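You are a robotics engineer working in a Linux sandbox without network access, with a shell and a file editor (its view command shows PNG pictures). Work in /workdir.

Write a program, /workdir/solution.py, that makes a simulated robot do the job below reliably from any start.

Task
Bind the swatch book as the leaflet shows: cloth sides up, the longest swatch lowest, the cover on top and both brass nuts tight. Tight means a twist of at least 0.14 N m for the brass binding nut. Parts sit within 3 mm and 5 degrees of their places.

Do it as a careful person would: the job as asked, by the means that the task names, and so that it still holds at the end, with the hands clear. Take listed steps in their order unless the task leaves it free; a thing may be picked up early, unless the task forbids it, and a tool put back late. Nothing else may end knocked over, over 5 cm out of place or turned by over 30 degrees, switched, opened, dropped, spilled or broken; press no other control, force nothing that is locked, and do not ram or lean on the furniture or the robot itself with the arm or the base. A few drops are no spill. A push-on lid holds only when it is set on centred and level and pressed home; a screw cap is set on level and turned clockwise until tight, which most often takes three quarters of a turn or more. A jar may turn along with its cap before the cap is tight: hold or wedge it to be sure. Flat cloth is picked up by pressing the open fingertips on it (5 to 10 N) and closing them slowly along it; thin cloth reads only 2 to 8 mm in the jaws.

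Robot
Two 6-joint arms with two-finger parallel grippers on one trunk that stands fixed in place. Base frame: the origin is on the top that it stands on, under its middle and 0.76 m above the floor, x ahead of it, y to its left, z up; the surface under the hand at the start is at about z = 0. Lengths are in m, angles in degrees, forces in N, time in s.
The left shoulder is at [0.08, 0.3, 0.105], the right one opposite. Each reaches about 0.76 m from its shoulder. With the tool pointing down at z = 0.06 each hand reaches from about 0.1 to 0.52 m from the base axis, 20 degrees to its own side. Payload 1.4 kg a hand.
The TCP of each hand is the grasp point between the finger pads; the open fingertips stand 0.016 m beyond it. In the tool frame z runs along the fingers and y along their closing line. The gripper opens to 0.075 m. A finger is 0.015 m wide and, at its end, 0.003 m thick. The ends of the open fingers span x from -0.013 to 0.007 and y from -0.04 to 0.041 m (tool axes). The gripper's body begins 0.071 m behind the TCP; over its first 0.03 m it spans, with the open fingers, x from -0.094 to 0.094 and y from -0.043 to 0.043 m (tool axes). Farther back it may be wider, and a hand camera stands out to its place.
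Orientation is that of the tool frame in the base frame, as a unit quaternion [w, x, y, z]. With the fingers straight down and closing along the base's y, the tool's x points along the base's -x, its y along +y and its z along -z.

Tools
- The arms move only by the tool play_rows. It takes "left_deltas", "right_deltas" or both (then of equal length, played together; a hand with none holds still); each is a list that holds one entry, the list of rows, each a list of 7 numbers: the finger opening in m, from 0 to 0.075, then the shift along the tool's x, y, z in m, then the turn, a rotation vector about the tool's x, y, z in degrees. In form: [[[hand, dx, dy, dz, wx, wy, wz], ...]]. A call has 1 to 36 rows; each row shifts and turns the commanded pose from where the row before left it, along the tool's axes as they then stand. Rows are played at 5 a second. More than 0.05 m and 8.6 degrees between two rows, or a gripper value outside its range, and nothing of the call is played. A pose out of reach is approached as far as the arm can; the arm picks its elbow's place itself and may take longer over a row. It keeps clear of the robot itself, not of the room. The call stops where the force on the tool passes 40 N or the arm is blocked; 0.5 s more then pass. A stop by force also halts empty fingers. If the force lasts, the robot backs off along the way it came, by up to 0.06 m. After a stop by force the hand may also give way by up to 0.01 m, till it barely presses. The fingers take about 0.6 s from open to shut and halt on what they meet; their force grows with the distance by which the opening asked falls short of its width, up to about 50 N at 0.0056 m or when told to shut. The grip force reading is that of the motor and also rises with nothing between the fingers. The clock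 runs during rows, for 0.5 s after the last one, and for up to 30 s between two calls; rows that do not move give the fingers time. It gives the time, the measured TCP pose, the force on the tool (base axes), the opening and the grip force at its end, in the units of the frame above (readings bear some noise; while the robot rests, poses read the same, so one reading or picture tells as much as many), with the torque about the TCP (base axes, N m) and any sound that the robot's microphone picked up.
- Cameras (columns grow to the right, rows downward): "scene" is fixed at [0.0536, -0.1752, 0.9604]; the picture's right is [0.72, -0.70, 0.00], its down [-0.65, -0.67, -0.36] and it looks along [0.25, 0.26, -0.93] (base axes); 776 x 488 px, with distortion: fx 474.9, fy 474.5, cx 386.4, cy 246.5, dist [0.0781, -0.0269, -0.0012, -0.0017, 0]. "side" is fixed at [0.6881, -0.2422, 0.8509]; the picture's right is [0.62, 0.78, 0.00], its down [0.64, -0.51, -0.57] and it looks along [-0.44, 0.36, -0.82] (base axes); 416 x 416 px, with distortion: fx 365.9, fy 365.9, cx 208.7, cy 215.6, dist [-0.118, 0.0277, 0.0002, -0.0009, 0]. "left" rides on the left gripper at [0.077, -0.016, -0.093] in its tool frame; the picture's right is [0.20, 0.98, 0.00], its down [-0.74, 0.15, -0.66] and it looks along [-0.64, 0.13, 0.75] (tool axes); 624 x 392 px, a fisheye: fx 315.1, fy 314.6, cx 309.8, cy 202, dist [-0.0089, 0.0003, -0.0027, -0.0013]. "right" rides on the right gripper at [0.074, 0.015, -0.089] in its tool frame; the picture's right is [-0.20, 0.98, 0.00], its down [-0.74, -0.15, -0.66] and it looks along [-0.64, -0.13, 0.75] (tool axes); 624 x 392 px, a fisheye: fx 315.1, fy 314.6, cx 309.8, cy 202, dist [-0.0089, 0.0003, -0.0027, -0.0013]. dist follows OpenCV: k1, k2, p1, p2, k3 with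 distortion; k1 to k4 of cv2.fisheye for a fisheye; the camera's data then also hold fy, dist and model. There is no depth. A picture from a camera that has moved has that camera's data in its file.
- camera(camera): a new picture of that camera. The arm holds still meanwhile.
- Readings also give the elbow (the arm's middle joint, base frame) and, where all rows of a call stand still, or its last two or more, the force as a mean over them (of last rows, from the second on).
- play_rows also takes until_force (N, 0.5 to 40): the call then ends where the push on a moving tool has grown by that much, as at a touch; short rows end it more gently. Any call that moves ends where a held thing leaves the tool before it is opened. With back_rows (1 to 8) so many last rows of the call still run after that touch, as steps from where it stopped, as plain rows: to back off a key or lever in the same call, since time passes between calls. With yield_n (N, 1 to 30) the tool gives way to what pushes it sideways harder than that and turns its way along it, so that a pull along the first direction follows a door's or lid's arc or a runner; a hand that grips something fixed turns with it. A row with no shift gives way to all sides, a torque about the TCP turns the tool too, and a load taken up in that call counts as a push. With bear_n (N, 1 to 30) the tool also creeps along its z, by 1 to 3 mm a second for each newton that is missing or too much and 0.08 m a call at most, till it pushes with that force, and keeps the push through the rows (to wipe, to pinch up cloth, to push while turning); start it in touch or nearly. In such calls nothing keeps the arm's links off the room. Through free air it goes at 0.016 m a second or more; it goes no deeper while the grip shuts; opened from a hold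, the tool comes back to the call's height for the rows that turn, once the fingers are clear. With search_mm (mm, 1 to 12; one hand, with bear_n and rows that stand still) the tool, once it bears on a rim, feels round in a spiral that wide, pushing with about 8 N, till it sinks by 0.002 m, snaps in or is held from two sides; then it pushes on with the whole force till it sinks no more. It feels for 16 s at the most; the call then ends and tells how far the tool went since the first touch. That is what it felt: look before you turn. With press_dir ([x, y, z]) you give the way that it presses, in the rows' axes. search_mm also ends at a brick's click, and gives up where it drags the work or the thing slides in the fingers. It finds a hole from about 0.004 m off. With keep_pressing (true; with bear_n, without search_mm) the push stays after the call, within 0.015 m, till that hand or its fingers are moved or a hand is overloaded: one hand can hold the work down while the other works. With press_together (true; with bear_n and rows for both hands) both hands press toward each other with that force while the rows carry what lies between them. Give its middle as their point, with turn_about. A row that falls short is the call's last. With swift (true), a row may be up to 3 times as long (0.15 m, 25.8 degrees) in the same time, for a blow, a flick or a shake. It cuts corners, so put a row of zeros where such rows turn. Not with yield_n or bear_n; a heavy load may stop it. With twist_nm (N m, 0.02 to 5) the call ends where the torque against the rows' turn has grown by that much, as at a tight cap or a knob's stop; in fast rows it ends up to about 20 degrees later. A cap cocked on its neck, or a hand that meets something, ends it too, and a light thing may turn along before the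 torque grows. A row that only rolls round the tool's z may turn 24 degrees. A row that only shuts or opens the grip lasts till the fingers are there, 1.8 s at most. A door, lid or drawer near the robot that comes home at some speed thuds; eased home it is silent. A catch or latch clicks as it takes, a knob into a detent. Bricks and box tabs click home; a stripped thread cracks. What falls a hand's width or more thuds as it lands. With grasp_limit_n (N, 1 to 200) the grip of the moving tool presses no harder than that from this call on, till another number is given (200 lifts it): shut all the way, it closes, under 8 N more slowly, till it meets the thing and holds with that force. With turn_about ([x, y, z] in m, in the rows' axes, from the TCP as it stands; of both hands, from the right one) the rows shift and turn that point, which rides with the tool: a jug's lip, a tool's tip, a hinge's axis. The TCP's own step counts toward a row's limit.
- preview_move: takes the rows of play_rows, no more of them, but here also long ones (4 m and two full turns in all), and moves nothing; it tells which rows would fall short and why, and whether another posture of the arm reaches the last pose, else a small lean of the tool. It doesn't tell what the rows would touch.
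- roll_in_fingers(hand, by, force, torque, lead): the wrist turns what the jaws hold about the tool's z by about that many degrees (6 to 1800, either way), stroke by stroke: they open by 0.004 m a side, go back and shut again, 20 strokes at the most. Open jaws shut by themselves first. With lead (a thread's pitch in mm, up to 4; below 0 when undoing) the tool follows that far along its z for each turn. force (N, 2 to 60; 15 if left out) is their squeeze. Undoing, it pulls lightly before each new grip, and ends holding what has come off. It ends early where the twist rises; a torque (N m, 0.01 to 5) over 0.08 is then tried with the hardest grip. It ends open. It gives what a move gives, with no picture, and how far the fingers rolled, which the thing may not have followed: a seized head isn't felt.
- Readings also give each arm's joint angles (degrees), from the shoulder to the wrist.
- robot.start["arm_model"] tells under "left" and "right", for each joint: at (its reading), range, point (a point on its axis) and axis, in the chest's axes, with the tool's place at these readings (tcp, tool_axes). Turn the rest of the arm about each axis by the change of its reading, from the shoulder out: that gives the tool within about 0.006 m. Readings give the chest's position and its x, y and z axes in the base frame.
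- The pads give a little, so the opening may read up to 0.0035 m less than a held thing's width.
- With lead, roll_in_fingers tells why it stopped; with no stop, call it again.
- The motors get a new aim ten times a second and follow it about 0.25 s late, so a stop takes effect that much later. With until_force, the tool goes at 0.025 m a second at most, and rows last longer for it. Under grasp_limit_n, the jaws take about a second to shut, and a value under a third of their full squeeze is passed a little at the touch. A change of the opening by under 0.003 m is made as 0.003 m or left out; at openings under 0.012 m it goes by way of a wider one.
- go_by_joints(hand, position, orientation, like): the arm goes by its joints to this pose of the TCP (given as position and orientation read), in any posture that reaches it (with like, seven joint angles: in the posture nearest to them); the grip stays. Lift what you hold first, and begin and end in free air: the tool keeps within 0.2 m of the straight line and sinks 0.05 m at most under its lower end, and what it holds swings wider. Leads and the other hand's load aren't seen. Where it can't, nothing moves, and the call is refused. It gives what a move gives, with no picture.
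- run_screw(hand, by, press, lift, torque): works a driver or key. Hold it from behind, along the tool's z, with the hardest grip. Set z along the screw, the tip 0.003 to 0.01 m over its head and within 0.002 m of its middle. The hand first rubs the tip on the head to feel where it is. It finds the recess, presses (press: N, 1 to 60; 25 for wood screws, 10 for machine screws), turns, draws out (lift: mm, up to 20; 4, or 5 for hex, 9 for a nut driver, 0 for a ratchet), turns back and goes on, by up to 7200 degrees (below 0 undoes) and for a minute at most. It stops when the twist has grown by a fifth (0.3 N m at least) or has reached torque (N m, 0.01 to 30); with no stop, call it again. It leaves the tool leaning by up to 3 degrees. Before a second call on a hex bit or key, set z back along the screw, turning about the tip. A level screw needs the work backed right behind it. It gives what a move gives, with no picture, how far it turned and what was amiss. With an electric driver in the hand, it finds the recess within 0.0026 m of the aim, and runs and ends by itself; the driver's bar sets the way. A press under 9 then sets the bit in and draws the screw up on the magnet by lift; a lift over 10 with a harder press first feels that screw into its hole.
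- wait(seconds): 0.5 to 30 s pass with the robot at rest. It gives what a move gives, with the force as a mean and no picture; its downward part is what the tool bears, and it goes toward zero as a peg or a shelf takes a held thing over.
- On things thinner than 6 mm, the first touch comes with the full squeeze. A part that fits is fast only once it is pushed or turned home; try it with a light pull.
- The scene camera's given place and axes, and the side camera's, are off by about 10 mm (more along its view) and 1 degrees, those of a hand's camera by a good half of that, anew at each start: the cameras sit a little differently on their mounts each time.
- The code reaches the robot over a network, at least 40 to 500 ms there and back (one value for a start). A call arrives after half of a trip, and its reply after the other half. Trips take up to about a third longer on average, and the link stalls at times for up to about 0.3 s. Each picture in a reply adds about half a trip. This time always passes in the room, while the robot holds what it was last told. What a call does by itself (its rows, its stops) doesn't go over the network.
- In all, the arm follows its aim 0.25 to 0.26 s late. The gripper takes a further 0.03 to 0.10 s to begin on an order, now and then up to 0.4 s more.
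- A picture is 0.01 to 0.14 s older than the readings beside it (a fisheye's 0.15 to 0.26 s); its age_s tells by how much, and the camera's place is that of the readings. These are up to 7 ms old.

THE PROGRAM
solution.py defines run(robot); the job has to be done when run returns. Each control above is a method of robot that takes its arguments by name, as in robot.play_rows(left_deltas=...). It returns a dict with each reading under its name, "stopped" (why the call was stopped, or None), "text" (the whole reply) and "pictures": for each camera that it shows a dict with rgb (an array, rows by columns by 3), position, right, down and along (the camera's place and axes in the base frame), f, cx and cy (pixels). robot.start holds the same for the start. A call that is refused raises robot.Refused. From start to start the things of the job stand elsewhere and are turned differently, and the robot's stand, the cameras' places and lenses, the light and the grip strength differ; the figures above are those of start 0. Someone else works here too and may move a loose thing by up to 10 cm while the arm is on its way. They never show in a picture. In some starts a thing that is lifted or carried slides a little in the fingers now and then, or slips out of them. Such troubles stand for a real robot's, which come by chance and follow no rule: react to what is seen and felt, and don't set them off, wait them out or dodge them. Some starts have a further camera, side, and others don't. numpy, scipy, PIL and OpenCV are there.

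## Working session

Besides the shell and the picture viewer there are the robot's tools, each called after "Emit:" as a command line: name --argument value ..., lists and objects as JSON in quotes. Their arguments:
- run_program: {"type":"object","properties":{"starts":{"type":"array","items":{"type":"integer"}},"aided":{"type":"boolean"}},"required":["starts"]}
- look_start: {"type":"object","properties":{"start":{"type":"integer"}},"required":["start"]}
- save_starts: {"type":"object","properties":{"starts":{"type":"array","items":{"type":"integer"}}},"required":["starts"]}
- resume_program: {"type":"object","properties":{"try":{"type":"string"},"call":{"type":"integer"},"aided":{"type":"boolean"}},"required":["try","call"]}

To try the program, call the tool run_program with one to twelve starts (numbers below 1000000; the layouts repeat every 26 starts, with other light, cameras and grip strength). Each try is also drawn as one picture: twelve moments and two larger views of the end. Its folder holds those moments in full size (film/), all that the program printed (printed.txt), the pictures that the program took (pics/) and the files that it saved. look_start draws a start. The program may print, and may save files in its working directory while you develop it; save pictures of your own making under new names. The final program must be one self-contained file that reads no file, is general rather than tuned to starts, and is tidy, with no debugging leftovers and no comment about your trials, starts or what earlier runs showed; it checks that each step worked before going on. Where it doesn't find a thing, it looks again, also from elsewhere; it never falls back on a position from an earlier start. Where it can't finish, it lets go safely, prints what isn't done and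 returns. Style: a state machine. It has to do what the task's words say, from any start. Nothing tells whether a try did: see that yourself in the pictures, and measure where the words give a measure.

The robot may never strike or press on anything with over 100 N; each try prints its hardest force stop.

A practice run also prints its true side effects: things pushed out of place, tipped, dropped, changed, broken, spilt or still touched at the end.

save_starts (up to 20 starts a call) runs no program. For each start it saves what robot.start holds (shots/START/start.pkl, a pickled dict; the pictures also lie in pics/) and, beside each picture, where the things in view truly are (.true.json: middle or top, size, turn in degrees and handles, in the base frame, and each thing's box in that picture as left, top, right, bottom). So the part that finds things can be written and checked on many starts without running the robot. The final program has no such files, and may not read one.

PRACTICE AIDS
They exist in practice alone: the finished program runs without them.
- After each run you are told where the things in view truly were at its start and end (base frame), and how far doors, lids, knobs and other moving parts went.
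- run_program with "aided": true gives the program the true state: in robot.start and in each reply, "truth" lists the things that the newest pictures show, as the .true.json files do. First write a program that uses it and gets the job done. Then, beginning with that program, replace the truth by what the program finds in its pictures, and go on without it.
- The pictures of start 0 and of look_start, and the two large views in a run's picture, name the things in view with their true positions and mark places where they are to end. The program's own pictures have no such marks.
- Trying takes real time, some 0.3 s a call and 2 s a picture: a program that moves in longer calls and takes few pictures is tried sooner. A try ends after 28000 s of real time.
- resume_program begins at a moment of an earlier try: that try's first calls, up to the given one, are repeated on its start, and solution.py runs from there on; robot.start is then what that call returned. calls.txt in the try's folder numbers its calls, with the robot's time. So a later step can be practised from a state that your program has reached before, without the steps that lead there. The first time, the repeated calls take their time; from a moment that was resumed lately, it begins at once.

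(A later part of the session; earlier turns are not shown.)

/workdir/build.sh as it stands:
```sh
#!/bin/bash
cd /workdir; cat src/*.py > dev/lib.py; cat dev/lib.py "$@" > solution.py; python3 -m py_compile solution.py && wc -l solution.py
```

Emit:
run_program --starts '[182,183,184,185,186,187,188,189,190,191,192,193]'

```text
start 182: the program ran to its end; ended at 912 s after 408 calls; force stops 0; side effects: none; picture: runs/031_start182/film.png
truly, at the start (base frame, m): blue canvas swatch middle [0.349, -0.154, 0.015], turned -84.0 degrees; beige canvas swatch middle [0.205, 0.372, 0.015], turned -112.0 degrees; green canvas swatch middle [0.442, 0.278, 0.015], turned -112.0 degrees; yellow canvas swatch middle [0.18, -0.172, 0.015], turned -84.0 degrees; red canvas swatch middle [0.284, 0.341, 0.015], turned -112.0 degrees; grey canvas swatch middle [0.433, -0.145, 0.015], turned -84.0 degrees; teal canvas swatch middle [0.264, -0.163, 0.015], turned -84.0 degrees; orange canvas swatch middle [0.363, 0.31, 0.015], turned -112.0 degrees; swatch book cover middle [0.443, 0.063, 0.015], turned -102.0 degrees; brass binding nut middle [0.37, 0.063, 0.007], turned -168.0 degrees; brass binding nut middle [0.2, 0.138, 0.007], turned -106.0 degrees; swatch rest middle [0.323, 0.325, 0.007], turned -112.0 degrees; rain hood middle [0.36, -0.4, 0.016], turned 0.0 degrees; swatch rest middle [0.306, -0.158, 0.007], turned -84.0 degrees; cracked louver middle [0.23, -0.41, 0.017], turned 0.0 degrees; knurled hood nut middle [0.5, -0.49, 0.012], turned 0.0 degrees
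truly, at the end (base frame, m): blue canvas swatch middle [0.28, 0.062, 0.013], turned -89.0 degrees; beige canvas swatch middle [0.28, 0.068, 0.017], turned -89.0 degrees; green canvas swatch middle [0.28, 0.072, 0.021], turned -89.0 degrees; yellow canvas swatch middle [0.28, 0.079, 0.025], turned -89.0 degrees; red canvas swatch middle [0.28, 0.084, 0.029], turned -89.0 degrees; grey canvas swatch middle [0.28, 0.09, 0.033], turned -89.0 degrees; teal canvas swatch middle [0.279, 0.094, 0.037], turned -89.0 degrees; orange canvas swatch middle [0.279, 0.1, 0.041], turned -89.0 degrees; swatch book cover middle [0.279, 0.105, 0.045], turned -89.0 degrees; brass binding nut middle [0.28, 0.088, 0.054], turned -110.0 degrees; brass binding nut middle [0.28, 0.136, 0.054], turned 82.0 degrees; cracked louver middle [0.23, -0.41, 0.017], turned 0.0 degrees; scrap tray middle [0.215, -0.56, 0.014], turned 0.0 degrees; cover pole middle [0.38, -0.55, 0.099], turned 0.0 degrees; rain hood middle [0.36, -0.4, 0.016], turned 0.0 degrees; swatch rest middle [0.323, 0.325, 0.007], turned -112.0 degrees
The book is bound.

start 183: the program ran to its end; ended at 749 s after 391 calls; force stops 0; side effects: none; picture: runs/031_start183/film.png
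truly, at the start (base frame, m): blue canvas swatch middle [0.323, -0.097, 0.015], turned -74.0 degrees; beige canvas swatch middle [0.229, 0.398, 0.015], turned -89.0 degrees; green canvas swatch middle [0.484, 0.403, 0.015], turned -89.0 degrees; yellow canvas swatch middle [0.16, -0.145, 0.015], turned -74.0 degrees; red canvas swatch middle [0.314, 0.4, 0.015], turned -89.0 degrees; grey canvas swatch middle [0.404, -0.074, 0.015], turned -74.0 degrees; teal canvas swatch middle [0.241, -0.121, 0.015], turned -74.0 degrees; orange canvas swatch middle [0.399, 0.401, 0.015], turned -89.0 degrees; swatch book cover middle [0.437, 0.179, 0.015], turned -91.0 degrees; brass binding nut middle [0.17, 0.215, 0.007], turned -154.0 degrees; brass binding nut middle [0.361, 0.279, 0.007], turned -11.0 degrees; rain hood middle [0.36, -0.3, 0.016], turned 0.0 degrees; swatch rest middle [0.356, 0.401, 0.007], turned -89.0 degrees; swatch rest middle [0.437, 0.179, 0.007], turned -91.0 degrees; cover pole middle [0.38, -0.45, 0.099], turned 0.0 degrees; knurled hood nut middle [0.5, -0.39, 0.012], turned 0.0 degrees
truly, at the end (base frame, m): blue canvas swatch middle [0.28, 0.162, 0.013], turned -89.0 degrees; beige canvas swatch middle [0.28, 0.167, 0.017], turned -90.0 degrees; green canvas swatch middle [0.28, 0.173, 0.021], turned -90.0 degrees; yellow canvas swatch middle [0.28, 0.178, 0.025], turned -89.0 degrees; red canvas swatch middle [0.28, 0.183, 0.029], turned -89.0 degrees; grey canvas swatch middle [0.28, 0.189, 0.033], turned -89.0 degrees; teal canvas swatch middle [0.28, 0.195, 0.037], turned -89.0 degrees; orange canvas swatch middle [0.28, 0.2, 0.041], turned -89.0 degrees; swatch book cover middle [0.279, 0.205, 0.045], turned -90.0 degrees; brass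 binding nut middle [0.279, 0.236, 0.054], turned 10.0 degrees; brass binding nut middle [0.28, 0.188, 0.054], turned 97.0 degrees; scrap tray middle [0.215, -0.46, 0.014], turned 0.0 degrees; cracked louver middle [0.23, -0.31, 0.017], turned 0.0 degrees; cover pole middle [0.38, -0.45, 0.099], turned 0.0 degrees; swatch rest middle [0.356, 0.401, 0.007], turned -89.0 degrees; rain hood middle [0.36, -0.3, 0.016], turned 0.0 degrees
The book is bound.

start 184: the program ran to its end; ended at 758 s after 378 calls; force stops 0; side effects: none; picture: runs/031_start184/film.png
truly, at the start (base frame, m): blue canvas swatch middle [0.314, -0.108, 0.015], turned -87.0 degrees; beige canvas swatch middle [0.172, 0.369, 0.015], turned -89.0 degrees; green canvas swatch middle [0.427, 0.373, 0.015], turned -89.0 degrees; yellow canvas swatch middle [0.144, -0.115, 0.015], turned -87.0 degrees; red canvas swatch middle [0.257, 0.37, 0.015], turned -89.0 degrees; grey canvas swatch middle [0.399, -0.104, 0.015], turned -87.0 degrees; teal canvas swatch middle [0.229, -0.112, 0.015], turned -87.0 degrees; orange canvas swatch middle [0.342, 0.371, 0.015], turned -89.0 degrees; swatch book cover middle [0.436, 0.123, 0.015], turned -106.0 degrees; brass binding nut middle [0.441, -0.012, 0.007], turned 2.0 degrees; brass binding nut middle [0.415, 0.205, 0.007], turned -3.0 degrees; rain hood middle [0.36, -0.3, 0.016], turned 0.0 degrees; swatch rest middle [0.299, 0.371, 0.007], turned -89.0 degrees; cover pole middle [0.38, -0.45, 0.099], turned 0.0 degrees; knurled hood nut middle [0.5, -0.39, 0.012], turned 0.0 degrees; cracked louver middle [0.23, -0.31, 0.017], turned 0.0 degrees
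truly, at the end (base frame, m): blue canvas swatch middle [0.28, 0.162, 0.013], turned -90.0 degrees; beige canvas swatch middle [0.28, 0.168, 0.017], turned -90.0 degrees; green canvas swatch middle [0.28, 0.173, 0.021], turned -90.0 degrees; yellow canvas swatch middle [0.28, 0.179, 0.025], turned -90.0 degrees; red canvas swatch middle [0.28, 0.184, 0.029], turned -90.0 degrees; grey canvas swatch middle [0.28, 0.189, 0.033], turned -89.0 degrees; teal canvas swatch middle [0.28, 0.194, 0.037], turned -90.0 degrees; orange canvas swatch middle [0.28, 0.2, 0.041], turned -89.0 degrees; swatch book cover middle [0.279, 0.206, 0.045], turned -89.0 degrees; brass binding nut middle [0.28, 0.188, 0.054], turned -14.0 degrees; brass binding nut middle [0.279, 0.236, 0.054], turned -18.0 degrees; scrap tray middle [0.215, -0.46, 0.014], turned 0.0 degrees; cracked louver middle [0.23, -0.31, 0.017], turned 0.0 degrees; swatch rest middle [0.299, 0.371, 0.007], turned -89.0 degrees; cover pole middle [0.38, -0.45, 0.099], turned 0.0 degrees; rain hood middle [0.36, -0.3, 0.016], turned 0.0 degrees
The book is bound.

start 185: the program ran to its end; ended at 756 s after 412 calls; force stops 0; side effects: none; picture: runs/031_start185/film.png
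truly, at the start (base frame, m): blue canvas swatch middle [0.363, -0.087, 0.015], turned -83.0 degrees; beige canvas swatch middle [0.16, 0.461, 0.015], turned -106.0 degrees; green canvas swatch middle [0.405, 0.392, 0.015], turned -106.0 degrees; yellow canvas swatch middle [0.194, -0.109, 0.015], turned -83.0 degrees; red canvas swatch middle [0.242, 0.438, 0.015], turned -106.0 degrees; grey canvas swatch middle [0.447, -0.076, 0.015], turned -83.0 degrees; teal canvas swatch middle [0.279, -0.098, 0.015], turned -83.0 degrees; orange canvas swatch middle [0.323, 0.415, 0.015], turned -106.0 degrees; swatch book cover middle [0.393, 0.087, 0.015], turned -102.0 degrees; brass binding nut middle [0.383, 0.191, 0.007], turned 160.0 degrees; brass binding nut middle [0.475, 0.279, 0.007], turned 2.0 degrees; rain hood middle [0.36, -0.3, 0.016], turned 0.0 degrees; cover pole middle [0.38, -0.45, 0.099], turned 0.0 degrees; knurled hood nut middle [0.5, -0.39, 0.012], turned 0.0 degrees; cracked louver middle [0.23, -0.31, 0.017], turned 0.0 degrees; swatch rest middle [0.282, 0.427, 0.007], turned -106.0 degrees
truly, at the end (base frame, m): blue canvas swatch middle [0.281, 0.162, 0.013], turned -89.0 degrees; beige canvas swatch middle [0.28, 0.168, 0.017], turned -90.0 degrees; green canvas swatch middle [0.28, 0.172, 0.021], turned -90.0 degrees; yellow canvas swatch middle [0.28, 0.179, 0.025], turned -90.0 degrees; red canvas swatch middle [0.28, 0.184, 0.029], turned -90.0 degrees; grey canvas swatch middle [0.28, 0.189, 0.033], turned -91.0 degrees; teal canvas swatch middle [0.28, 0.195, 0.037], turned -89.0 degrees; orange canvas swatch middle [0.28, 0.2, 0.041], turned -90.0 degrees; swatch book cover middle [0.279, 0.205, 0.045], turned -90.0 degrees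; brass binding nut middle [0.28, 0.236, 0.054], turned 153.0 degrees; brass binding nut middle [0.28, 0.188, 0.054], turned -26.0 degrees; scrap tray middle [0.215, -0.46, 0.014], turned 0.0 degrees; swatch rest middle [0.282, 0.427, 0.007], turned -106.0 degrees; cracked louver middle [0.23, -0.31, 0.017], turned 0.0 degrees; cover pole middle [0.38, -0.45, 0.099], turned 0.0 degrees; rain hood middle [0.36, -0.3, 0.016], turned 0.0 degrees
The book is bound.

start 186: the program ran to its end; ended at 765 s after 400 calls; force stops 0; side effects: none; picture: runs/031_start186/film.png
truly, at the start (base frame, m): blue canvas swatch middle [0.317, -0.173, 0.015], turned -112.0 degrees; beige canvas swatch middle [0.167, 0.321, 0.015], turned -84.0 degrees; green canvas swatch middle [0.42, 0.348, 0.015], turned -84.0 degrees; yellow canvas swatch middle [0.159, -0.109, 0.015], turned -112.0 degrees; red canvas swatch middle [0.251, 0.33, 0.015], turned -84.0 degrees; grey canvas swatch middle [0.396, -0.204, 0.015], turned -112.0 degrees; teal canvas swatch middle [0.238, -0.141, 0.015], turned -112.0 degrees; orange canvas swatch middle [0.336, 0.339, 0.015], turned -84.0 degrees; swatch book cover middle [0.439, 0.074, 0.015], turned -115.0 degrees; brass binding nut middle [0.379, 0.185, 0.007], turned -84.0 degrees; brass binding nut middle [0.473, -0.015, 0.007], turned -36.0 degrees; rain hood middle [0.36, -0.4, 0.016], turned 0.0 degrees; swatch rest middle [0.293, 0.335, 0.007], turned -84.0 degrees; swatch rest middle [0.277, -0.157, 0.007], turned -112.0 degrees; cracked louver middle [0.23, -0.41, 0.017], turned 0.0 degrees; knurled hood nut middle [0.5, -0.49, 0.012], turned 0.0 degrees
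truly, at the end (base frame, m): blue canvas swatch middle [0.28, 0.061, 0.013], turned -89.0 degrees; beige canvas swatch middle [0.28, 0.068, 0.017], turned -90.0 degrees; green canvas swatch middle [0.28, 0.073, 0.021], turned -89.0 degrees; yellow canvas swatch middle [0.279, 0.079, 0.025], turned -89.0 degrees; red canvas swatch middle [0.28, 0.084, 0.029], turned -89.0 degrees; grey canvas swatch middle [0.279, 0.089, 0.033], turned -90.0 degrees; teal canvas swatch middle [0.279, 0.095, 0.037], turned -90.0 degrees; orange canvas swatch middle [0.279, 0.101, 0.041], turned -89.0 degrees; swatch book cover middle [0.279, 0.106, 0.045], turned -89.0 degrees; brass binding nut middle [0.279, 0.136, 0.054], turned -114.0 degrees; brass binding nut middle [0.28, 0.088, 0.054], turned 88.0 degrees; cracked louver middle [0.23, -0.41, 0.017], turned 0.0 degrees; scrap tray middle [0.215, -0.56, 0.014], turned 0.0 degrees; swatch rest middle [0.293, 0.335, 0.007], turned -84.0 degrees; cover pole middle [0.38, -0.55, 0.099], turned 0.0 degrees; rain hood middle [0.36, -0.4, 0.016], turned 0.0 degrees
The book is bound.

start 187: the program ran to its end; ended at 843 s after 400 calls; force stops 0; side effects: none; picture: runs/031_start187/film.png
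truly, at the start (base frame, m): blue canvas swatch middle [0.355, -0.158, 0.015], turned -77.0 degrees; beige canvas swatch middle [0.19, 0.303, 0.015], turned -96.0 degrees; green canvas swatch middle [0.444, 0.275, 0.015], turned -96.0 degrees; yellow canvas swatch middle [0.189, -0.197, 0.015], turned -77.0 degrees; red canvas swatch middle [0.275, 0.293, 0.015], turned -96.0 degrees; grey canvas swatch middle [0.437, -0.138, 0.015], turned -77.0 degrees; teal canvas swatch middle [0.272, -0.178, 0.015], turned -77.0 degrees; orange canvas swatch middle [0.359, 0.284, 0.015], turned -96.0 degrees; swatch book cover middle [0.412, 0.073, 0.015], turned -90.0 degrees; brass binding nut middle [0.198, 0.132, 0.007], turned 95.0 degrees; brass binding nut middle [0.395, 0.151, 0.007], turned -84.0 degrees; swatch rest middle [0.316, 0.289, 0.007], turned -96.0 degrees; rain hood middle [0.36, -0.4, 0.016], turned 0.0 degrees; swatch rest middle [0.313, -0.168, 0.007], turned -77.0 degrees; cracked louver middle [0.23, -0.41, 0.017], turned 0.0 degrees; knurled hood nut middle [0.5, -0.49, 0.012], turned 0.0 degrees
truly, at the end (base frame, m): blue canvas swatch middle [0.281, 0.062, 0.013], turned -89.0 degrees; beige canvas swatch middle [0.28, 0.067, 0.017], turned -90.0 degrees; green canvas swatch middle [0.281, 0.073, 0.021], turned -89.0 degrees; yellow canvas swatch middle [0.28, 0.078, 0.025], turned -90.0 degrees; red canvas swatch middle [0.281, 0.084, 0.029], turned -89.0 degrees; grey canvas swatch middle [0.28, 0.09, 0.033], turned -90.0 degrees; teal canvas swatch middle [0.28, 0.095, 0.037], turned -90.0 degrees; orange canvas swatch middle [0.279, 0.1, 0.041], turned -90.0 degrees; swatch book cover middle [0.28, 0.106, 0.045], turned -90.0 degrees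; brass binding nut middle [0.28, 0.089, 0.054], turned -134.0 degrees; brass binding nut middle [0.28, 0.137, 0.054], turned -113.0 degrees; cracked louver middle [0.23, -0.41, 0.017], turned 0.0 degrees; scrap tray middle [0.215, -0.56, 0.014], turned 0.0 degrees; cover pole middle [0.38, -0.55, 0.099], turned 0.0 degrees; rain hood middle [0.36, -0.4, 0.016], turned 0.0 degrees; swatch rest middle [0.316, 0.289, 0.007], turned -96.0 degrees
The book is bound.

start 188: the program ran to its end; ended at 804 s after 384 calls; force stops 0; side effects: none; picture: runs/031_start188/film.png
truly, at the start (base frame, m): blue canvas swatch middle [0.37, -0.21, 0.015], turned -109.0 degrees; beige canvas swatch middle [0.193, 0.281, 0.015], turned -68.0 degrees; green canvas swatch middle [0.429, 0.377, 0.015], turned -68.0 degrees; yellow canvas swatch middle [0.209, -0.155, 0.015], turned -109.0 degrees; red canvas swatch middle [0.272, 0.313, 0.015], turned -68.0 degrees; grey canvas swatch middle [0.451, -0.237, 0.015], turned -109.0 degrees; teal canvas swatch middle [0.29, -0.182, 0.015], turned -109.0 degrees; orange canvas swatch middle [0.35, 0.345, 0.015], turned -68.0 degrees; swatch book cover middle [0.415, 0.027, 0.015], turned -84.0 degrees; brass binding nut middle [0.132, 0.077, 0.007], turned 136.0 degrees; brass binding nut middle [0.378, 0.181, 0.007], turned -71.0 degrees; swatch rest middle [0.311, 0.329, 0.007], turned -68.0 degrees; rain hood middle [0.36, -0.4, 0.016], turned 0.0 degrees; swatch rest middle [0.33, -0.196, 0.007], turned -109.0 degrees; cracked louver middle [0.23, -0.41, 0.017], turned 0.0 degrees; knurled hood nut middle [0.5, -0.49, 0.012], turned 0.0 degrees
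truly, at the end (base frame, m): blue canvas swatch middle [0.281, 0.063, 0.013], turned -90.0 degrees; beige canvas swatch middle [0.28, 0.068, 0.017], turned -91.0 degrees; green canvas swatch middle [0.281, 0.074, 0.021], turned -90.0 degrees; yellow canvas swatch middle [0.281, 0.079, 0.025], turned -91.0 degrees; red canvas swatch middle [0.28, 0.084, 0.029], turned -91.0 degrees; grey canvas swatch middle [0.281, 0.09, 0.033], turned -90.0 degrees; teal canvas swatch middle [0.281, 0.096, 0.037], turned -90.0 degrees; orange canvas swatch middle [0.28, 0.101, 0.041], turned -91.0 degrees; swatch book cover middle [0.28, 0.107, 0.045], turned -91.0 degrees; brass binding nut middle [0.281, 0.088, 0.054], turned -87.0 degrees; brass binding nut middle [0.281, 0.136, 0.054], turned -102.0 degrees; cracked louver middle [0.23, -0.41, 0.017], turned 0.0 degrees; scrap tray middle [0.215, -0.56, 0.014], turned 0.0 degrees; rain hood middle [0.36, -0.4, 0.016], turned 0.0 degrees; cover pole middle [0.38, -0.55, 0.099], turned 0.0 degrees; swatch rest middle [0.311, 0.329, 0.007], turned -68.0 degrees
The book is bound.

start 189: the program ran to its end; ended at 755 s after 367 calls; force stops 0; side effects: none; picture: runs/031_start189/film.png
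truly, at the start (base frame, m): blue canvas swatch middle [0.338, -0.075, 0.015], turned -78.0 degrees; beige canvas swatch middle [0.163, 0.465, 0.015], turned -110.0 degrees; green canvas swatch middle [0.403, 0.378, 0.015], turned -110.0 degrees; yellow canvas swatch middle [0.171, -0.109, 0.015], turned -78.0 degrees; red canvas swatch middle [0.243, 0.436, 0.015], turned -110.0 degrees; grey canvas swatch middle [0.421, -0.058, 0.015], turned -78.0 degrees; teal canvas swatch middle [0.255, -0.092, 0.015], turned -78.0 degrees; orange canvas swatch middle [0.323, 0.407, 0.015], turned -110.0 degrees; swatch book cover middle [0.404, 0.22, 0.015], turned -118.0 degrees; brass binding nut middle [0.148, 0.183, 0.007], turned 33.0 degrees; brass binding nut middle [0.169, 0.059, 0.007], turned -137.0 degrees; rain hood middle [0.36, -0.3, 0.016], turned 0.0 degrees; swatch rest middle [0.404, 0.22, 0.007], turned -118.0 degrees; cover pole middle [0.38, -0.45, 0.099], turned 0.0 degrees; knurled hood nut middle [0.5, -0.39, 0.012], turned 0.0 degrees; cracked louver middle [0.23, -0.31, 0.017], turned 0.0 degrees
truly, at the end (base frame, m): blue canvas swatch middle [0.28, 0.162, 0.013], turned -91.0 degrees; beige canvas swatch middle [0.28, 0.168, 0.017], turned -90.0 degrees; green canvas swatch middle [0.28, 0.173, 0.021], turned -91.0 degrees; yellow canvas swatch middle [0.281, 0.179, 0.025], turned -91.0 degrees; red canvas swatch middle [0.28, 0.184, 0.029], turned -91.0 degrees; grey canvas swatch middle [0.28, 0.19, 0.033], turned -90.0 degrees; teal canvas swatch middle [0.28, 0.195, 0.037], turned -90.0 degrees; orange canvas swatch middle [0.28, 0.201, 0.041], turned -90.0 degrees; swatch book cover middle [0.28, 0.206, 0.045], turned -90.0 degrees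; brass binding nut middle [0.281, 0.188, 0.054], turned -162.0 degrees; brass binding nut middle [0.281, 0.236, 0.054], turned -176.0 degrees; scrap tray middle [0.215, -0.46, 0.014], turned 0.0 degrees; swatch rest middle [0.282, 0.421, 0.007], turned -110.0 degrees; cracked louver middle [0.23, -0.31, 0.017], turned 0.0 degrees; cover pole middle [0.38, -0.45, 0.099], turned 0.0 degrees; rain hood middle [0.36, -0.3, 0.016], turned 0.0 degrees
The book is bound.

start 190: the program ran to its end; ended at 1081 s after 522 calls; force stops 0; side effects: none; picture: runs/031_start190/film.png
truly, at the start (base frame, m): blue canvas swatch middle [0.379, -0.136, 0.015], turned -71.0 degrees; beige canvas swatch middle [0.197, 0.365, 0.015], turned -103.0 degrees; green canvas swatch middle [0.445, 0.307, 0.015], turned -103.0 degrees; yellow canvas swatch middle [0.218, -0.192, 0.015], turned -71.0 degrees; red canvas swatch middle [0.28, 0.346, 0.015], turned -103.0 degrees; grey canvas swatch middle [0.459, -0.108, 0.015], turned -71.0 degrees; teal canvas swatch middle [0.298, -0.164, 0.015], turned -71.0 degrees; orange canvas swatch middle [0.363, 0.326, 0.015], turned -103.0 degrees; swatch book cover middle [0.396, 0.153, 0.015], turned -82.0 degrees; brass binding nut middle [0.503, 0.124, 0.007], turned 81.0 degrees; brass binding nut middle [0.171, 0.035, 0.007], turned -151.0 degrees; swatch rest middle [0.321, 0.336, 0.007], turned -103.0 degrees; rain hood middle [0.36, -0.4, 0.016], turned 0.0 degrees; swatch rest middle [0.396, 0.153, 0.007], turned -82.0 degrees; swatch rest middle [0.338, -0.151, 0.007], turned -71.0 degrees; cracked louver middle [0.23, -0.41, 0.017], turned 0.0 degrees
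truly, at the end (base frame, m): blue canvas swatch middle [0.28, 0.062, 0.013], turned -89.0 degrees; beige canvas swatch middle [0.279, 0.068, 0.017], turned -89.0 degrees; green canvas swatch middle [0.279, 0.073, 0.021], turned -89.0 degrees; yellow canvas swatch middle [0.279, 0.079, 0.025], turned -89.0 degrees; red canvas swatch middle [0.28, 0.084, 0.029], turned -89.0 degrees; grey canvas swatch middle [0.28, 0.089, 0.033], turned -89.0 degrees; teal canvas swatch middle [0.279, 0.095, 0.037], turned -89.0 degrees; orange canvas swatch middle [0.279, 0.101, 0.041], turned -89.0 degrees; swatch book cover middle [0.279, 0.106, 0.045], turned -89.0 degrees; brass binding nut middle [0.28, 0.088, 0.054], turned 125.0 degrees; brass binding nut middle [0.279, 0.136, 0.054], turned -6.0 degrees; cracked louver middle [0.23, -0.41, 0.017], turned 0.0 degrees; scrap tray middle [0.215, -0.56, 0.014], turned 0.0 degrees; swatch rest middle [0.321, 0.336, 0.007], turned -103.0 degrees; cover pole middle [0.38, -0.55, 0.099], turned 0.0 degrees; rain hood middle [0.36, -0.4, 0.016], turned 0.0 degrees
Setback with the swatch of 120 mm: the fingers did not close on it
The book is bound.

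start 191: the program ran to its end; ended at 981 s after 480 calls; force stops 0; side effects: none; picture: runs/031_start191/film.png
truly, at the start (base frame, m): blue canvas swatch middle [0.351, -0.155, 0.015], turned -67.0 degrees; beige canvas swatch middle [0.184, 0.321, 0.015], turned -100.0 degrees; green canvas swatch middle [0.436, 0.278, 0.015], turned -100.0 degrees; yellow canvas swatch middle [0.195, -0.222, 0.015], turned -67.0 degrees; red canvas swatch middle [0.268, 0.307, 0.015], turned -100.0 degrees; grey canvas swatch middle [0.429, -0.121, 0.015], turned -67.0 degrees; teal canvas swatch middle [0.273, -0.189, 0.015], turned -67.0 degrees; orange canvas swatch middle [0.352, 0.292, 0.015], turned -100.0 degrees; swatch book cover middle [0.416, 0.088, 0.015], turned -80.0 degrees; brass binding nut middle [0.538, 0.357, 0.007], turned -94.0 degrees; brass binding nut middle [0.382, 0.165, 0.007], turned 130.0 degrees; swatch rest middle [0.309, 0.3, 0.007], turned -100.0 degrees; rain hood middle [0.36, -0.4, 0.016], turned 0.0 degrees; swatch rest middle [0.311, -0.172, 0.007], turned -67.0 degrees; cracked louver middle [0.23, -0.41, 0.017], turned 0.0 degrees; swatch rest middle [0.416, 0.088, 0.007], turned -80.0 degrees
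truly, at the end (base frame, m): blue canvas swatch middle [0.281, 0.062, 0.013], turned -89.0 degrees; beige canvas swatch middle [0.28, 0.067, 0.017], turned -90.0 degrees; green canvas swatch middle [0.281, 0.073, 0.021], turned -89.0 degrees; yellow canvas swatch middle [0.28, 0.078, 0.025], turned -89.0 degrees; red canvas swatch middle [0.28, 0.084, 0.029], turned -89.0 degrees; grey canvas swatch middle [0.28, 0.089, 0.033], turned -89.0 degrees; teal canvas swatch middle [0.28, 0.095, 0.037], turned -89.0 degrees; orange canvas swatch middle [0.28, 0.1, 0.041], turned -90.0 degrees; swatch book cover middle [0.279, 0.105, 0.045], turned -89.0 degrees; brass binding nut middle [0.28, 0.088, 0.054], turned -112.0 degrees; brass binding nut middle [0.279, 0.136, 0.054], turned 102.0 degrees; cracked louver middle [0.23, -0.41, 0.017], turned 0.0 degrees; scrap tray middle [0.215, -0.56, 0.014], turned 0.0 degrees; cover pole middle [0.38, -0.55, 0.099], turned 0.0 degrees; rain hood middle [0.36, -0.4, 0.016], turned 0.0 degrees; swatch rest middle [0.309, 0.3, 0.007], turned -100.0 degrees
Setback with the swatch of 164 mm: the right arm was stopped: it fell short
Setback with the swatch of 164 mm: it is not where it was seen
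Setback with the swatch of 164 mm: it is not where it was seen
The book is bound.

start 192: the program ran to its end; ended at 789 s after 373 calls; force stops 0; side effects: none; picture: runs/031_start192/film.png
truly, at the start (base frame, m): blue canvas swatch middle [0.268, -0.085, 0.015], turned -75.0 degrees; beige canvas swatch middle [0.226, 0.397, 0.015], turned -97.0 degrees; green canvas swatch middle [0.479, 0.366, 0.015], turned -97.0 degrees; yellow canvas swatch middle [0.103, -0.129, 0.015], turned -75.0 degrees; red canvas swatch middle [0.31, 0.386, 0.015], turned -97.0 degrees; grey canvas swatch middle [0.35, -0.064, 0.015], turned -75.0 degrees; teal canvas swatch middle [0.185, -0.107, 0.015], turned -75.0 degrees; orange canvas swatch middle [0.394, 0.376, 0.015], turned -97.0 degrees; swatch book cover middle [0.404, 0.183, 0.015], turned -85.0 degrees; brass binding nut middle [0.483, 0.199, 0.007], turned 106.0 degrees; brass binding nut middle [0.352, 0.061, 0.007], turned 39.0 degrees; rain hood middle [0.36, -0.3, 0.016], turned 0.0 degrees; swatch rest middle [0.352, 0.381, 0.007], turned -97.0 degrees; swatch rest middle [0.404, 0.183, 0.007], turned -85.0 degrees; cover pole middle [0.38, -0.45, 0.099], turned 0.0 degrees; knurled hood nut middle [0.5, -0.39, 0.012], turned 0.0 degrees
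truly, at the end (base frame, m): blue canvas swatch middle [0.281, 0.161, 0.013], turned -90.0 degrees; beige canvas swatch middle [0.28, 0.168, 0.017], turned -91.0 degrees; green canvas swatch middle [0.28, 0.173, 0.021], turned -90.0 degrees; yellow canvas swatch middle [0.28, 0.179, 0.025], turned -90.0 degrees; red canvas swatch middle [0.28, 0.184, 0.029], turned -90.0 degrees; grey canvas swatch middle [0.281, 0.189, 0.033], turned -90.0 degrees; teal canvas swatch middle [0.28, 0.195, 0.037], turned -90.0 degrees; orange canvas swatch middle [0.28, 0.2, 0.041], turned -90.0 degrees; swatch book cover middle [0.28, 0.206, 0.045], turned -90.0 degrees; brass binding nut middle [0.28, 0.188, 0.054], turned 172.0 degrees; brass binding nut middle [0.28, 0.236, 0.054], turned 121.0 degrees; scrap tray middle [0.215, -0.46, 0.014], turned 0.0 degrees; cracked louver middle [0.23, -0.31, 0.017], turned 0.0 degrees; cover pole middle [0.38, -0.45, 0.099], turned 0.0 degrees; swatch rest middle [0.352, 0.381, 0.007], turned -97.0 degrees; rain hood middle [0.36, -0.3, 0.016], turned 0.0 degrees
The book is bound.

start 193: the program ran to its end; ended at 1127 s after 533 calls; force stops 0; side effects: none; picture: runs/031_start193/film.png
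truly, at the start (base frame, m): blue canvas swatch middle [0.388, -0.115, 0.015], turned -87.0 degrees; beige canvas swatch middle [0.201, 0.34, 0.015], turned -86.0 degrees; green canvas swatch middle [0.455, 0.359, 0.015], turned -86.0 degrees; yellow canvas swatch middle [0.218, -0.124, 0.015], turned -87.0 degrees; red canvas swatch middle [0.286, 0.346, 0.015], turned -86.0 degrees; grey canvas swatch middle [0.473, -0.11, 0.015], turned -87.0 degrees; teal canvas swatch middle [0.303, -0.119, 0.015], turned -87.0 degrees; orange canvas swatch middle [0.37, 0.353, 0.015], turned -86.0 degrees; swatch book cover middle [0.385, 0.109, 0.015], turned -102.0 degrees; brass binding nut middle [0.325, -0.014, 0.007], turned 49.0 degrees; brass binding nut middle [0.37, 0.196, 0.007], turned 87.0 degrees; rain hood middle [0.36, -0.35, 0.016], turned 0.0 degrees; swatch rest middle [0.327, 0.35, 0.007], turned -86.0 degrees; knurled hood nut middle [0.5, -0.44, 0.012], turned 0.0 degrees; cracked louver middle [0.23, -0.36, 0.017], turned 0.0 degrees; cover pole middle [0.38, -0.5, 0.099], turned 0.0 degrees
truly, at the end (base frame, m): blue canvas swatch middle [0.281, 0.111, 0.013], turned -90.0 degrees; beige canvas swatch middle [0.281, 0.118, 0.017], turned -90.0 degrees; green canvas swatch middle [0.28, 0.123, 0.021], turned -91.0 degrees; yellow canvas swatch middle [0.28, 0.129, 0.025], turned -90.0 degrees; red canvas swatch middle [0.281, 0.133, 0.029], turned -90.0 degrees; grey canvas swatch middle [0.28, 0.14, 0.033], turned -90.0 degrees; teal canvas swatch middle [0.28, 0.144, 0.037], turned -90.0 degrees; orange canvas swatch middle [0.37, 0.353, 0.015], turned -86.0 degrees; swatch book cover middle [0.385, 0.109, 0.015], turned -102.0 degrees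; brass binding nut middle [0.325, -0.014, 0.007], turned 49.0 degrees; brass binding nut middle [0.37, 0.196, 0.007], turned 87.0 degrees; scrap tray middle [0.215, -0.51, 0.014], turned 0.0 degrees; cracked louver middle [0.23, -0.36, 0.017], turned 0.0 degrees; cover pole middle [0.38, -0.5, 0.099], turned 0.0 degrees; swatch rest middle [0.327, 0.35, 0.007], turned -86.0 degrees; rain hood middle [0.36, -0.35, 0.016], turned 0.0 degrees
Setback with the swatch of 120 mm: the left arm was stopped: stopped in row 7 (left hand): the held thing left the tool; the commanded pose is now the measured one
Setback with the swatch of 120 mm: the left arm was stopped: stopped in row 7 (left hand): the held thing left the tool; the commanded pose is now the measured one
Setback with the swatch of 109 mm: it is not in its place
Setback with the swatch of 109 mm: it is not where it was seen
Setback with the swatch of 109 mm: it is not where it was seen
Setback with the swatch of 109 mm: it is not where it was seen
Setback with the swatch of 109 mm: it is not where it was seen
Setback with the swatch of 109 mm: it is not where it was seen
Setback with the swatch of 109 mm: it is not where it was seen
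Setback with the swatch of 109 mm: it is not where it was seen
Setback with the swatch of 109 mm: it is not where it was seen
Not done: the swatch of 109 mm, the swatch of 98 mm, the cover, the first nut, the second nut
```

```bash
cd /workdir; ls runs/031_start193; ls runs/031_start193/pics | wc -l; sed -n 1,5p runs/031_start193/calls.txt | cut -c1-200; cat dev/off.py | head -80; cat dev/dbg.py | head -120
```

```text
calls.txt
film
film.png
pics
printed.txt
solution.py
360
1 8.8 s play_rows
2 13.0 s play_rows
3 13.1 s camera
4 18.6 s play_rows
5 18.6 s camera
"""offline access to a run: exec the library + dev logging, load checkpoints, replay replies"""
import os, sys, glob, json, pickle
os.environ['REPLAY']='1'
exec(compile(''.join(open(f).read() for f in sorted(glob.glob('/workdir/src/*.py'))+['/workdir/dev/dbg.py','/workdir/dev/log.py']),'lib_all','exec'))
def folder(run): return glob.glob(f'/workdir/runs/{run}*')[0] if not os.path.isdir(f'/workdir/runs/{run}') else f'/workdir/runs/{run}'
def cp(run, n):
    have=sorted(int(os.path.basename(f)[:-4]) for f in glob.glob(folder(run)+'/cp/*.pkl')); n=max(k for k in have if k<=n)
    name,B=pickle.load(open(folder(run)+f'/cp/{n}.pkl','rb')); return name,B,n
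def pic(run, file, B, opening=.075):
    d=json.load(open(folder(run)+f'/pics/{file}.json')); d['rgb']=cv2.imread(folder(run)+f'/pics/{file}.png')[...,::-1].copy()
    side=file.split('_')[1]
    if side not in B.arms: return Picture(d)
    a=B.arms[side]; read=camera_pose(d)@inverse(a.nominal_mount); a.joints=a.solve(read,a.posture(read)[0],a.chain)[0]; a.opening=opening; B.arm=a
    return a.picture_from(d)
class Replay:
    class Refused(Exception): pass
    def __init__(s, run, n=0):
        s.dir=folder(run); f=open(s.dir+'/replies.pkl','rb'); s.R=[]
        try:
            while True: s.R.append(pickle.load(f))
        except EOFError: pass
        s.start=s.R.pop(0)[3]; files=[f for f in sorted(glob.glob(s.dir+'/pics/*.png')) if not os.path.basename(f).startswith('000')]
        cams=[r for r in s.R if r[1]=='camera']; s.files={r[0]:f for r,f in zip(cams,files)}; s.seek(n)
    def seek(s,n): s.i=sum(r[0]<=n for r in s.R)
    def __getattr__(s, name):
        def call(**k):
            if s.i>=len(s.R): raise SystemExit('replay ended')
            n,what,args,r=s.R[s.i]
            if name=='camera':
                while what!='camera':
                    for a in s.B.arms.values(): a.take(r)
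                    s.i+=1; n,what,args,r=s.R[s.i]
                s.i+=1; c=args['camera']
                if c!=k['camera']: raise SystemExit(f'replay diverged at {n}')
                return {**r,'pictures':{c:{**r['pictures'][c],'rgb':cv2.imread(s.files[n])[...,::-1].copy()}}}
            if what=='camera': return [x for x in s.R[:s.i] if x[1]!='camera'][-1][3]
            s.i+=1; return r
        return call
def resume(run, n=None):
    if n is None: R=Replay(run); B=Binder(Proxy(R)); R.B=B; return B.prepare,B
    name,B,n=cp(run,n); R=Replay(run,n); R.B=B; B.robot=Proxy(R,n)
    for a in B.arms.values(): a.robot=B.robot
    return getattr(B,name),B
def steps(state, count):
    for _ in range(count):
        state=state()
        if not state: break
    return state
def at(run, n):
    """Binder and picture of camera call n"""
    R=Replay(run); n=min(x[0] for x in R.R if x[0]>=n and x[1]=='camera'); name,B,k=cp(run,n-1); B.robot=Proxy(R,n)
    for a in B.arms.values():
        a.robot=B.robot; last=[x for x in R.R if x[0]<n and x[1]!='camera']
        if last: a.take(last[-1][3])
    _,_,args,r=[x for x in R.R if x[0]==n][0]; c=args['camera']; d={**r['pictures'][c],'rgb':cv2.imread(R.files[n])[...,::-1].copy()}; B.robot.truth=r.get('truth',[])
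    if c not in B.arms: return B,Picture(d)
    B.arm=B.arms[c]; return B,B.arm.picture_from(d)
def view(p,*items,name='a',k=2):
    overlay('/tmp/ov',p,*items,k=k); cv2.imwrite(f'/workdir/v/{name}.png',cv2.imread('/tmp/ov.jpg'))
def bank(*patterns, states=None):
    for f in sorted(f for p in patterns for f in glob.glob(f'/workdir/dev/bank/{p}.pkl')):
        for e in pickle.load(open(f,'rb')):
            if states is None or e['state'] in states: yield e
def opened(e):
    a=pickle.loads(e['arm']); return a,a.picture_from({**e['data'],'rgb':cv2.imread(e['file'])[...,::-1].copy()})
_cp0=cp
def cp(run,n):
    name,B,n=_cp0(run,n)
    for a in B.arms.values():
        if not hasattr(a,'datum'):
            a.caution=0.0; a.adopt(Arm.PRIOR)
            if a.sightings or a.mount_fits: a.calibrate(); a.calibrate()
    return name,B,n
def crop(p,X,*items,k=5,r=70):
    overlay('/tmp/ov',p,*items,k=k); im=cv2.imread('/tmp/ov.jpg'); u=(p.project(X)*k).astype(int); r*=k
    im=cv2.copyMakeBorder(im,r,r,r,r,cv2.BORDER_CONSTANT); return im[max(0,u[1]):u[1]+2*r,max(0,u[0]):u[0]+2*r]
def sheet(ims,cols=3,name='a'):
    h,w=ims[0].shape[:2]; ims=[cv2.resize(i,(w,h)) for i in ims]
    while len(ims)%cols: ims.append(ims[0]*0)
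    cv2.imwrite(f'/workdir/v/{name}.png',np.vstack([np.hstack(ims[i:i+cols]) for i in range(0,len(ims),cols)]))

import pickle, time, sys, os
np.set_printoptions(precision=2, suppress=True, linewidth=200)
LOG = sys.stdout if os.environ.get('REPLAY') else open('log.txt', 'w', buffering=1)
def say(*a): print(*a, file=LOG)
def show(T): v = untwist(T); return f"[{v[3]*1e3:.1f} {v[4]*1e3:.1f} {v[5]*1e3:.1f} | {np.degrees(v[0]):.1f} {np.degrees(v[1]):.1f} {np.degrees(v[2]):.1f}]"
def where(T): return f"({T[0,3]*1e3:.1f} {T[1,3]*1e3:.1f} {T[2,3]*1e3:.1f} yaw {np.degrees(yaw_of(T)):.1f} tilt {np.degrees(T[0,2]):.1f} {np.degrees(T[1,2]):.1f})"
def shares(f): return ' '.join(f"{k}:{f.matched[k]}/{f.visible[k]}" for k in f.matched)
def overlay(name, picture, *items, k=2):
    im = cv2.resize(picture.data['rgb'][..., ::-1], None, fx=k, fy=k, interpolation=cv2.INTER_CUBIC)
    for (outline, T), col in zip(items, ((0,255,0),(255,0,255),(255,255,0),(0,0,255))*9):
        X = np.vstack(list(outline(inverse(T)[:3,3]).values()))[:, :3]
        for u in picture.project(carry(T, X)):
            x, y = ((u+.5)*k-.5).round().astype(int); im[max(y,0):max(y+2,0), max(x,0):max(x+2,0)] = col
    cv2.imwrite(name+'.jpg', im)
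def extra(r):
    return [x for x in r['text'].split('\n') if not any(x.startswith(k) for k in ('t:','left_','right_','chest','taken','left joints','right joints'))]
def true_of(robot, key, camera='left'):
    r = robot.camera(camera=camera); return [(x['centre'], x['yaw'], x['tilt']) for x in r.get('truth', []) if key in x['name']]
```

View /workdir/runs/031_start193/film.png

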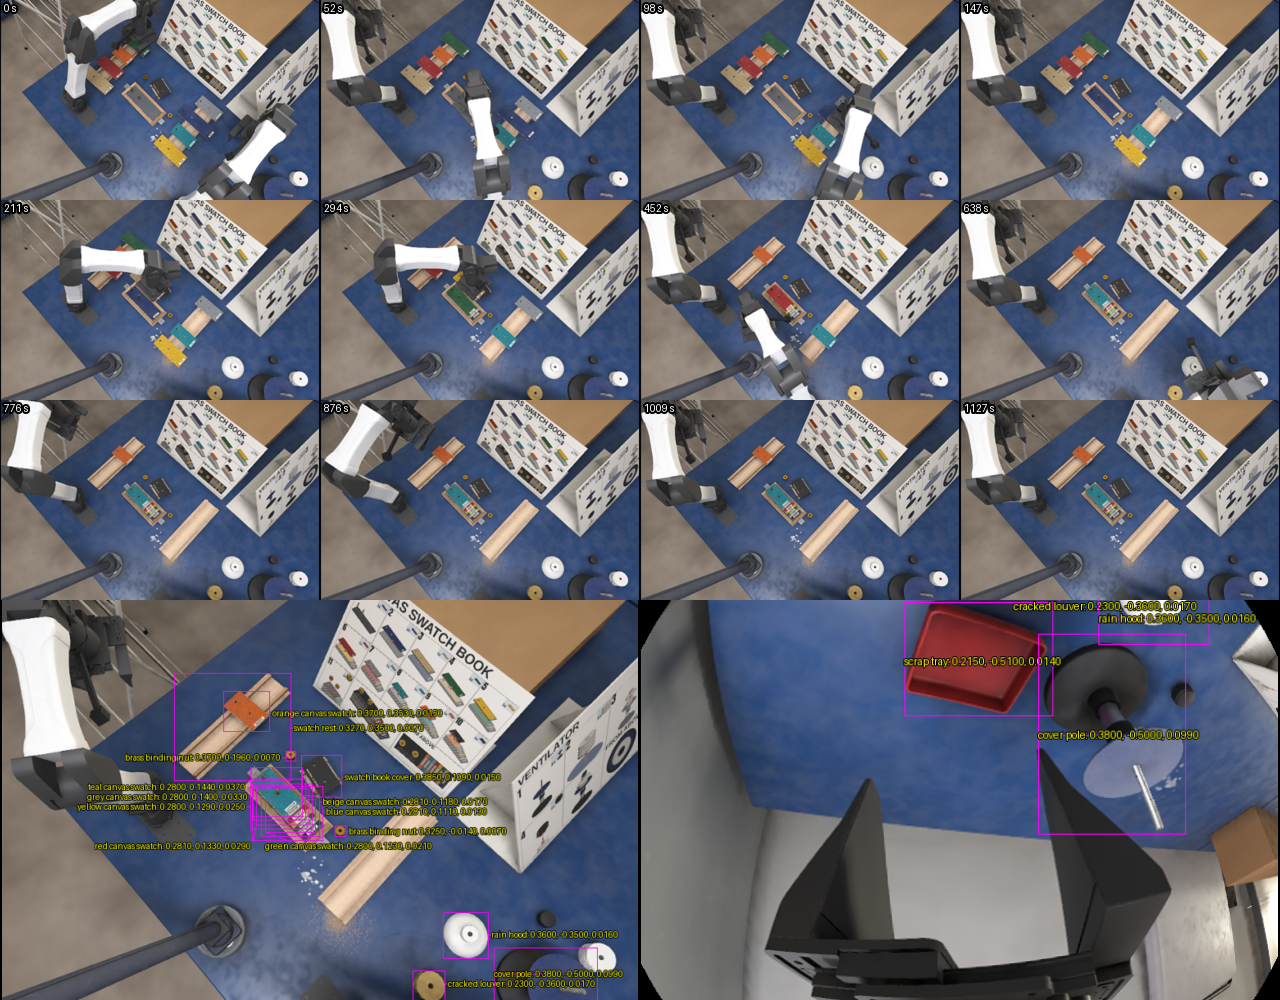

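```bash
cd /workdir; cat dev/log.py | head -120; awk '$2>500 && $2<650' runs/031_start193/calls.txt | awk '{printf "%s:%s:%s ", $1,$2,substr($4,1,4)}'; echo; ls runs/031_start193/pics | grep png | sed -n '85,125p' | tr '\n' ' '
```

```text
# ---- dev logging
import copy, os
STATES = 'prepare locate_jig survey choose approach slide_clear grasp set_down line_up thread lay_down inspect press start_nut wind_back run_down tighten check_nut revisit_nut recover finish'.split()
RECORD = None
class Proxy:
    def __init__(s, robot, n=0): s.r, s.n, s.start, s.Refused, s.t, s.truth, s.pics, s._p = robot, n, robot.start, robot.Refused, 0, [], 0, 0
    def __getattr__(s, name):
        def call(**k):
            s.n += 1; r = getattr(s.r, name)(**k); s.t = r.get('t', s.t)
            if RECORD: pickle.dump((s.n, name, {a: b for a, b in k.items() if 'deltas' not in a}, {**r, 'pictures': {c: {**p, 'rgb': None} for c, p in r.get('pictures', {}).items()}}), RECORD); RECORD.flush()
            if name == 'camera': s.truth = r.get('truth', [])
            elif name == 'preview_move': s.previews = getattr(s, '_p', 0) + 1; s._p = s.previews
            elif r['stopped'] or [x for x in extra(r) if x.strip()]: say('    !', s.n, name, {a: b for a, b in k.items() if 'deltas' not in a}, ' / '.join(extra(r))[:300])
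            return r
        return call
def checkpoint(B, name):
    robot = B.robot; B.robot = None; troubles = B.troubles; B.troubles = troubles[:1] and ()
    for a in B.arms.values(): a.robot = None; a.reply = {k: v for k, v in a.reply.items() if k not in ('pictures', 'arm_model')}
    os.makedirs('cp', exist_ok=True); pickle.dump((name, B), open(f'cp/{robot.n}.pkl', 'wb'))
    B.robot = robot; B.troubles = troubles
    for a in B.arms.values(): a.robot = robot
def wrap(cls, name, before=None, after=None):
    if not hasattr(cls, name): return
    f = getattr(cls, name)
    def g(self, *a, **k):
        if before: before(self, *a)
        try: r = f(self, *a, **k)
        except Setback as e:
            if name in STATES and after is None and before is not clear: say('  SETBACK', e)
            raise
        if after: after(self, r, *a)
        return r
    g.__name__ = name; setattr(cls, name, g)
def enter(name):
    def before(B):
        say(f"{B.robot.t:6.1f} #{B.robot.n} {name} [{len(B.done)}] {B.arm.side}")
        if not os.environ.get('REPLAY'): checkpoint(B, name)
    return before
for n in STATES: wrap(Binder, n, enter(n))
def truly(B):
    out = []
    for x in B.robot.truth:
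        if B.todo and (B.part.length and abs(x['size'][0] - B.part.length) < .002 and 'swatch' in x['name'] or not B.part.length and 'binding nut' in x['name']):
            out.append(f"TRUE({x['centre'][0]*1e3:.0f} {x['centre'][1]*1e3:.0f} {x['centre'][2]*1e3:.0f} yaw {x['yaw']:.0f} tilt {x['tilt']})")
    return ' '.join(out)
def mid(B, T): return where(T @ shift(B.part.middle, 0, -B.part.height / 2))
LAST = {}
wrap(Picture, 'fit', None, lambda p, r, *a: LAST.setdefault('fits', []).append(r) if len(LAST.get('fits', [])) < 500 else None)
def clear(*a): LAST['fits'] = []
def best(): return max(LAST['fits'], key=lambda f: f.score)
wrap(Binder, 'notice', None, lambda B, r, *a: say('    seen', ' '.join(f"{s.length*1e3:.0f}@({s.frame[0,3]*1e3:.0f},{s.frame[1,3]*1e3:.0f},{s.frame[2,3]*1e3:.0f},{np.degrees(yaw_of(s.frame)):.0f})" for s in r)))
wrap(Binder, 'plan_for', None, lambda B, r, *a: say('    plan', r.arm.side, where(r.frame), 'SR'[int(r.grip[0,0] > 0)], round(np.degrees(np.arcsin(-r.grip[2,0]))), '' if r.direct else 'via stopover', f'over {r.arm.overreach(r.tool)*1e3:.0f}'))
wrap(Binder, 'measure', clear, lambda B, r, *a: say('    measure', mid(B, r), shares(best()), truly(B)))
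wrap(Binder, 'measure_held', clear, lambda B, r, p: say('    held', '' if r else 'NOT SEEN', show(B.plan.grip @ B.held @ shift(B.part.middle) @ shift(-B.part.middle)), 'at', show(inverse(B.book() @ B.part.seat) @ B.arm.tool @ B.held), shares(best()), f"op {B.arm.opening*1e3:.1f}", truly(B)))
wrap(Binder, 'see_book', clear, lambda B, r, *a: say('    book', where(B.arm.jig), 'back', show(inverse(B.arm.jig) @ B.book()), '|', shares(max(LAST['fits'][-2:], key=lambda f: f.score)), truly_back(B)))
def truly_back(B): return ' '.join(f"BACK({x['centre'][0]*1e3:.0f} {x['centre'][1]*1e3:.0f} yaw {x['yaw']:.0f})" for x in B.robot.truth if 'book back' in x['name'])
wrap(Arm, 'settle', None, lambda A, r, goal, *a: say('    settled', show(inverse(goal) @ A.tool), 'trim', np.degrees(A.trim)))
_tick = Binder.tick_off
def tick(B):
    say('    DONE', B.part.name); return _tick(B)
Binder.tick_off = tick
wrap(Binder, 'lies_flat', clear, lambda B, r, p: say('    flat', r, shares(best()), show(inverse(B.book() @ B.part.seat) @ p.eye @ best().in_camera), truly(B)))
def turned(B, r, *a):
    A = B.arm; say('    turned', A.stopped, f'{B.turns:.2f}', where(inverse(B.book() @ B.part.seat) @ B.nut), f'j6 {np.degrees(A.joints[5]):.0f}', 'F', A.force, 'M', A.reply[f'{A.side}_wrist_torque'], f'op {A.opening*1e3:.1f}', A.reply[f'{A.side}_grip_force'])
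wrap(Binder, 'turn_nut', None, turned)
wrap(Binder, 'see_nut', clear, lambda B, r, *a: say('    nut', r, where(inverse(B.book() @ B.part.seat) @ B.nut), 'in hand', (inverse(B.arm.tool) @ B.nut)[:3, 3] * 1e3, shares(best()), truly(B)))
import types
_m = sys.modules['sol'] = types.ModuleType('sol')
for _n in 'Binder Arm Plate Nut Plan Spot Fit Picture plate_outline cover_outline'.split():
    globals()[_n].__module__ = 'sol'; setattr(_m, _n, globals()[_n])
RESUME = None
def run(robot):
    global RECORD
    if not os.environ.get('REPLAY'):
        RECORD = open('replies.pkl', 'wb'); pickle.dump((0, 'start', {}, robot.start), RECORD)
    if RESUME:
        name, B = pickle.load(open(RESUME, 'rb')); B.robot = Proxy(robot, int(os.path.basename(RESUME)[:-4]))
        B.troubles = Setback, robot.Refused, np.linalg.LinAlgError
        for a in B.arms.values(): a.robot = B.robot
        B.prepare = getattr(B, name)
        _cp = checkpoint
        def first():
            del B.prepare; return getattr(B, name)
        B.prepare = first
    else: B = Binder(Proxy(robot))
    B.run(); say('END', B.robot.t, B.robot.n, 'previews', B.robot._p, 'todo', len(B.todo))
293:500.4:play 294:501.4:play 295:502.4:play 296:504.2:play 297:506.5:play 298:506.6:came 299:510.9:play 300:512.7:play 301:512.8:came 302:515.8:play 303:515.9:came 304:517.3:play 305:518.3:play 306:519.3:play 307:521.5:play 308:521.5:came 309:522.9:play 310:524.0:play 311:524.8:play 312:527.4:play 313:527.5:came 314:531.7:play 315:534.5:play 316:535.7:play 317:537.9:play 318:537.9:came 319:539.6:play 320:540.6:play 321:540.6:came 322:542.4:prev 323:549.8:play 324:549.9:came 325:552.7:play 326:552.8:came 327:554.8:play 328:555.8:play 329:555.9:came 330:557.5:prev 331:564.9:play 332:565.0:came 333:568.0:play 334:568.0:came 335:570.4:play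 336:571.4:play 337:571.4:came 338:577.2:play 339:577.2:came 340:581.5:play 341:581.5:came 342:585.6:play 343:585.7:came 344:590.0:play 345:590.0:came 346:594.5:play 347:594.6:came 348:600.8:play 349:600.9:came 350:607.1:play 351:607.2:came 352:615.4:play 353:622.2:play 354:622.2:came 355:629.3:play 356:629.4:came 357:637.9:play 358:638.0:came 359:645.6:play 360:645.7:came 361:647.8:came 
362_left.png 365_left.png 367_left.png 370_left.png 374_left.png 376_left.png 379_left.png 381_left.png 383_left.png 385_left.png 387_left.png 389_left.png 392_left.png 394_left.png 397_right.png 399_right.png 402_right.png 404_scene.png 405_side.png 408_left.png 410_left.png 413_left.png 415_left.png 417_left.png 419_left.png 422_left.png 424_left.png 426_left.png 428_left.png 431_right.png 434_right.png 436_right.png 438_scene.png 439_side.png 442_left.png 444_left.png 447_left.png 449_left.png 451_left.png 453_left.png 455_left.png 
```

```bash
cd /workdir; python3 -c "
import cv2, numpy as np, glob
ims=[]
for n in (301,303,308,313,318,321,324,326,329):
    f=glob.glob(f'runs/031_start193/pics/{n}_*.png')
    if f: im=cv2.imread(f[0]); cv2.putText(im,f[0].split('/')[-1],(10,30),0,0.8,(0,255,255),2); ims.append(im)
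while len(ims)%3: ims.append(ims[0]*0)
cv2.imwrite('v/a.png',np.vstack([np.hstack(ims[i:i+3]) for i in range(0,len(ims),3)]))
print(len(ims))
"; ./build.sh dev/dbg.py dev/log.py
```

```text
3
1890 solution.py
```

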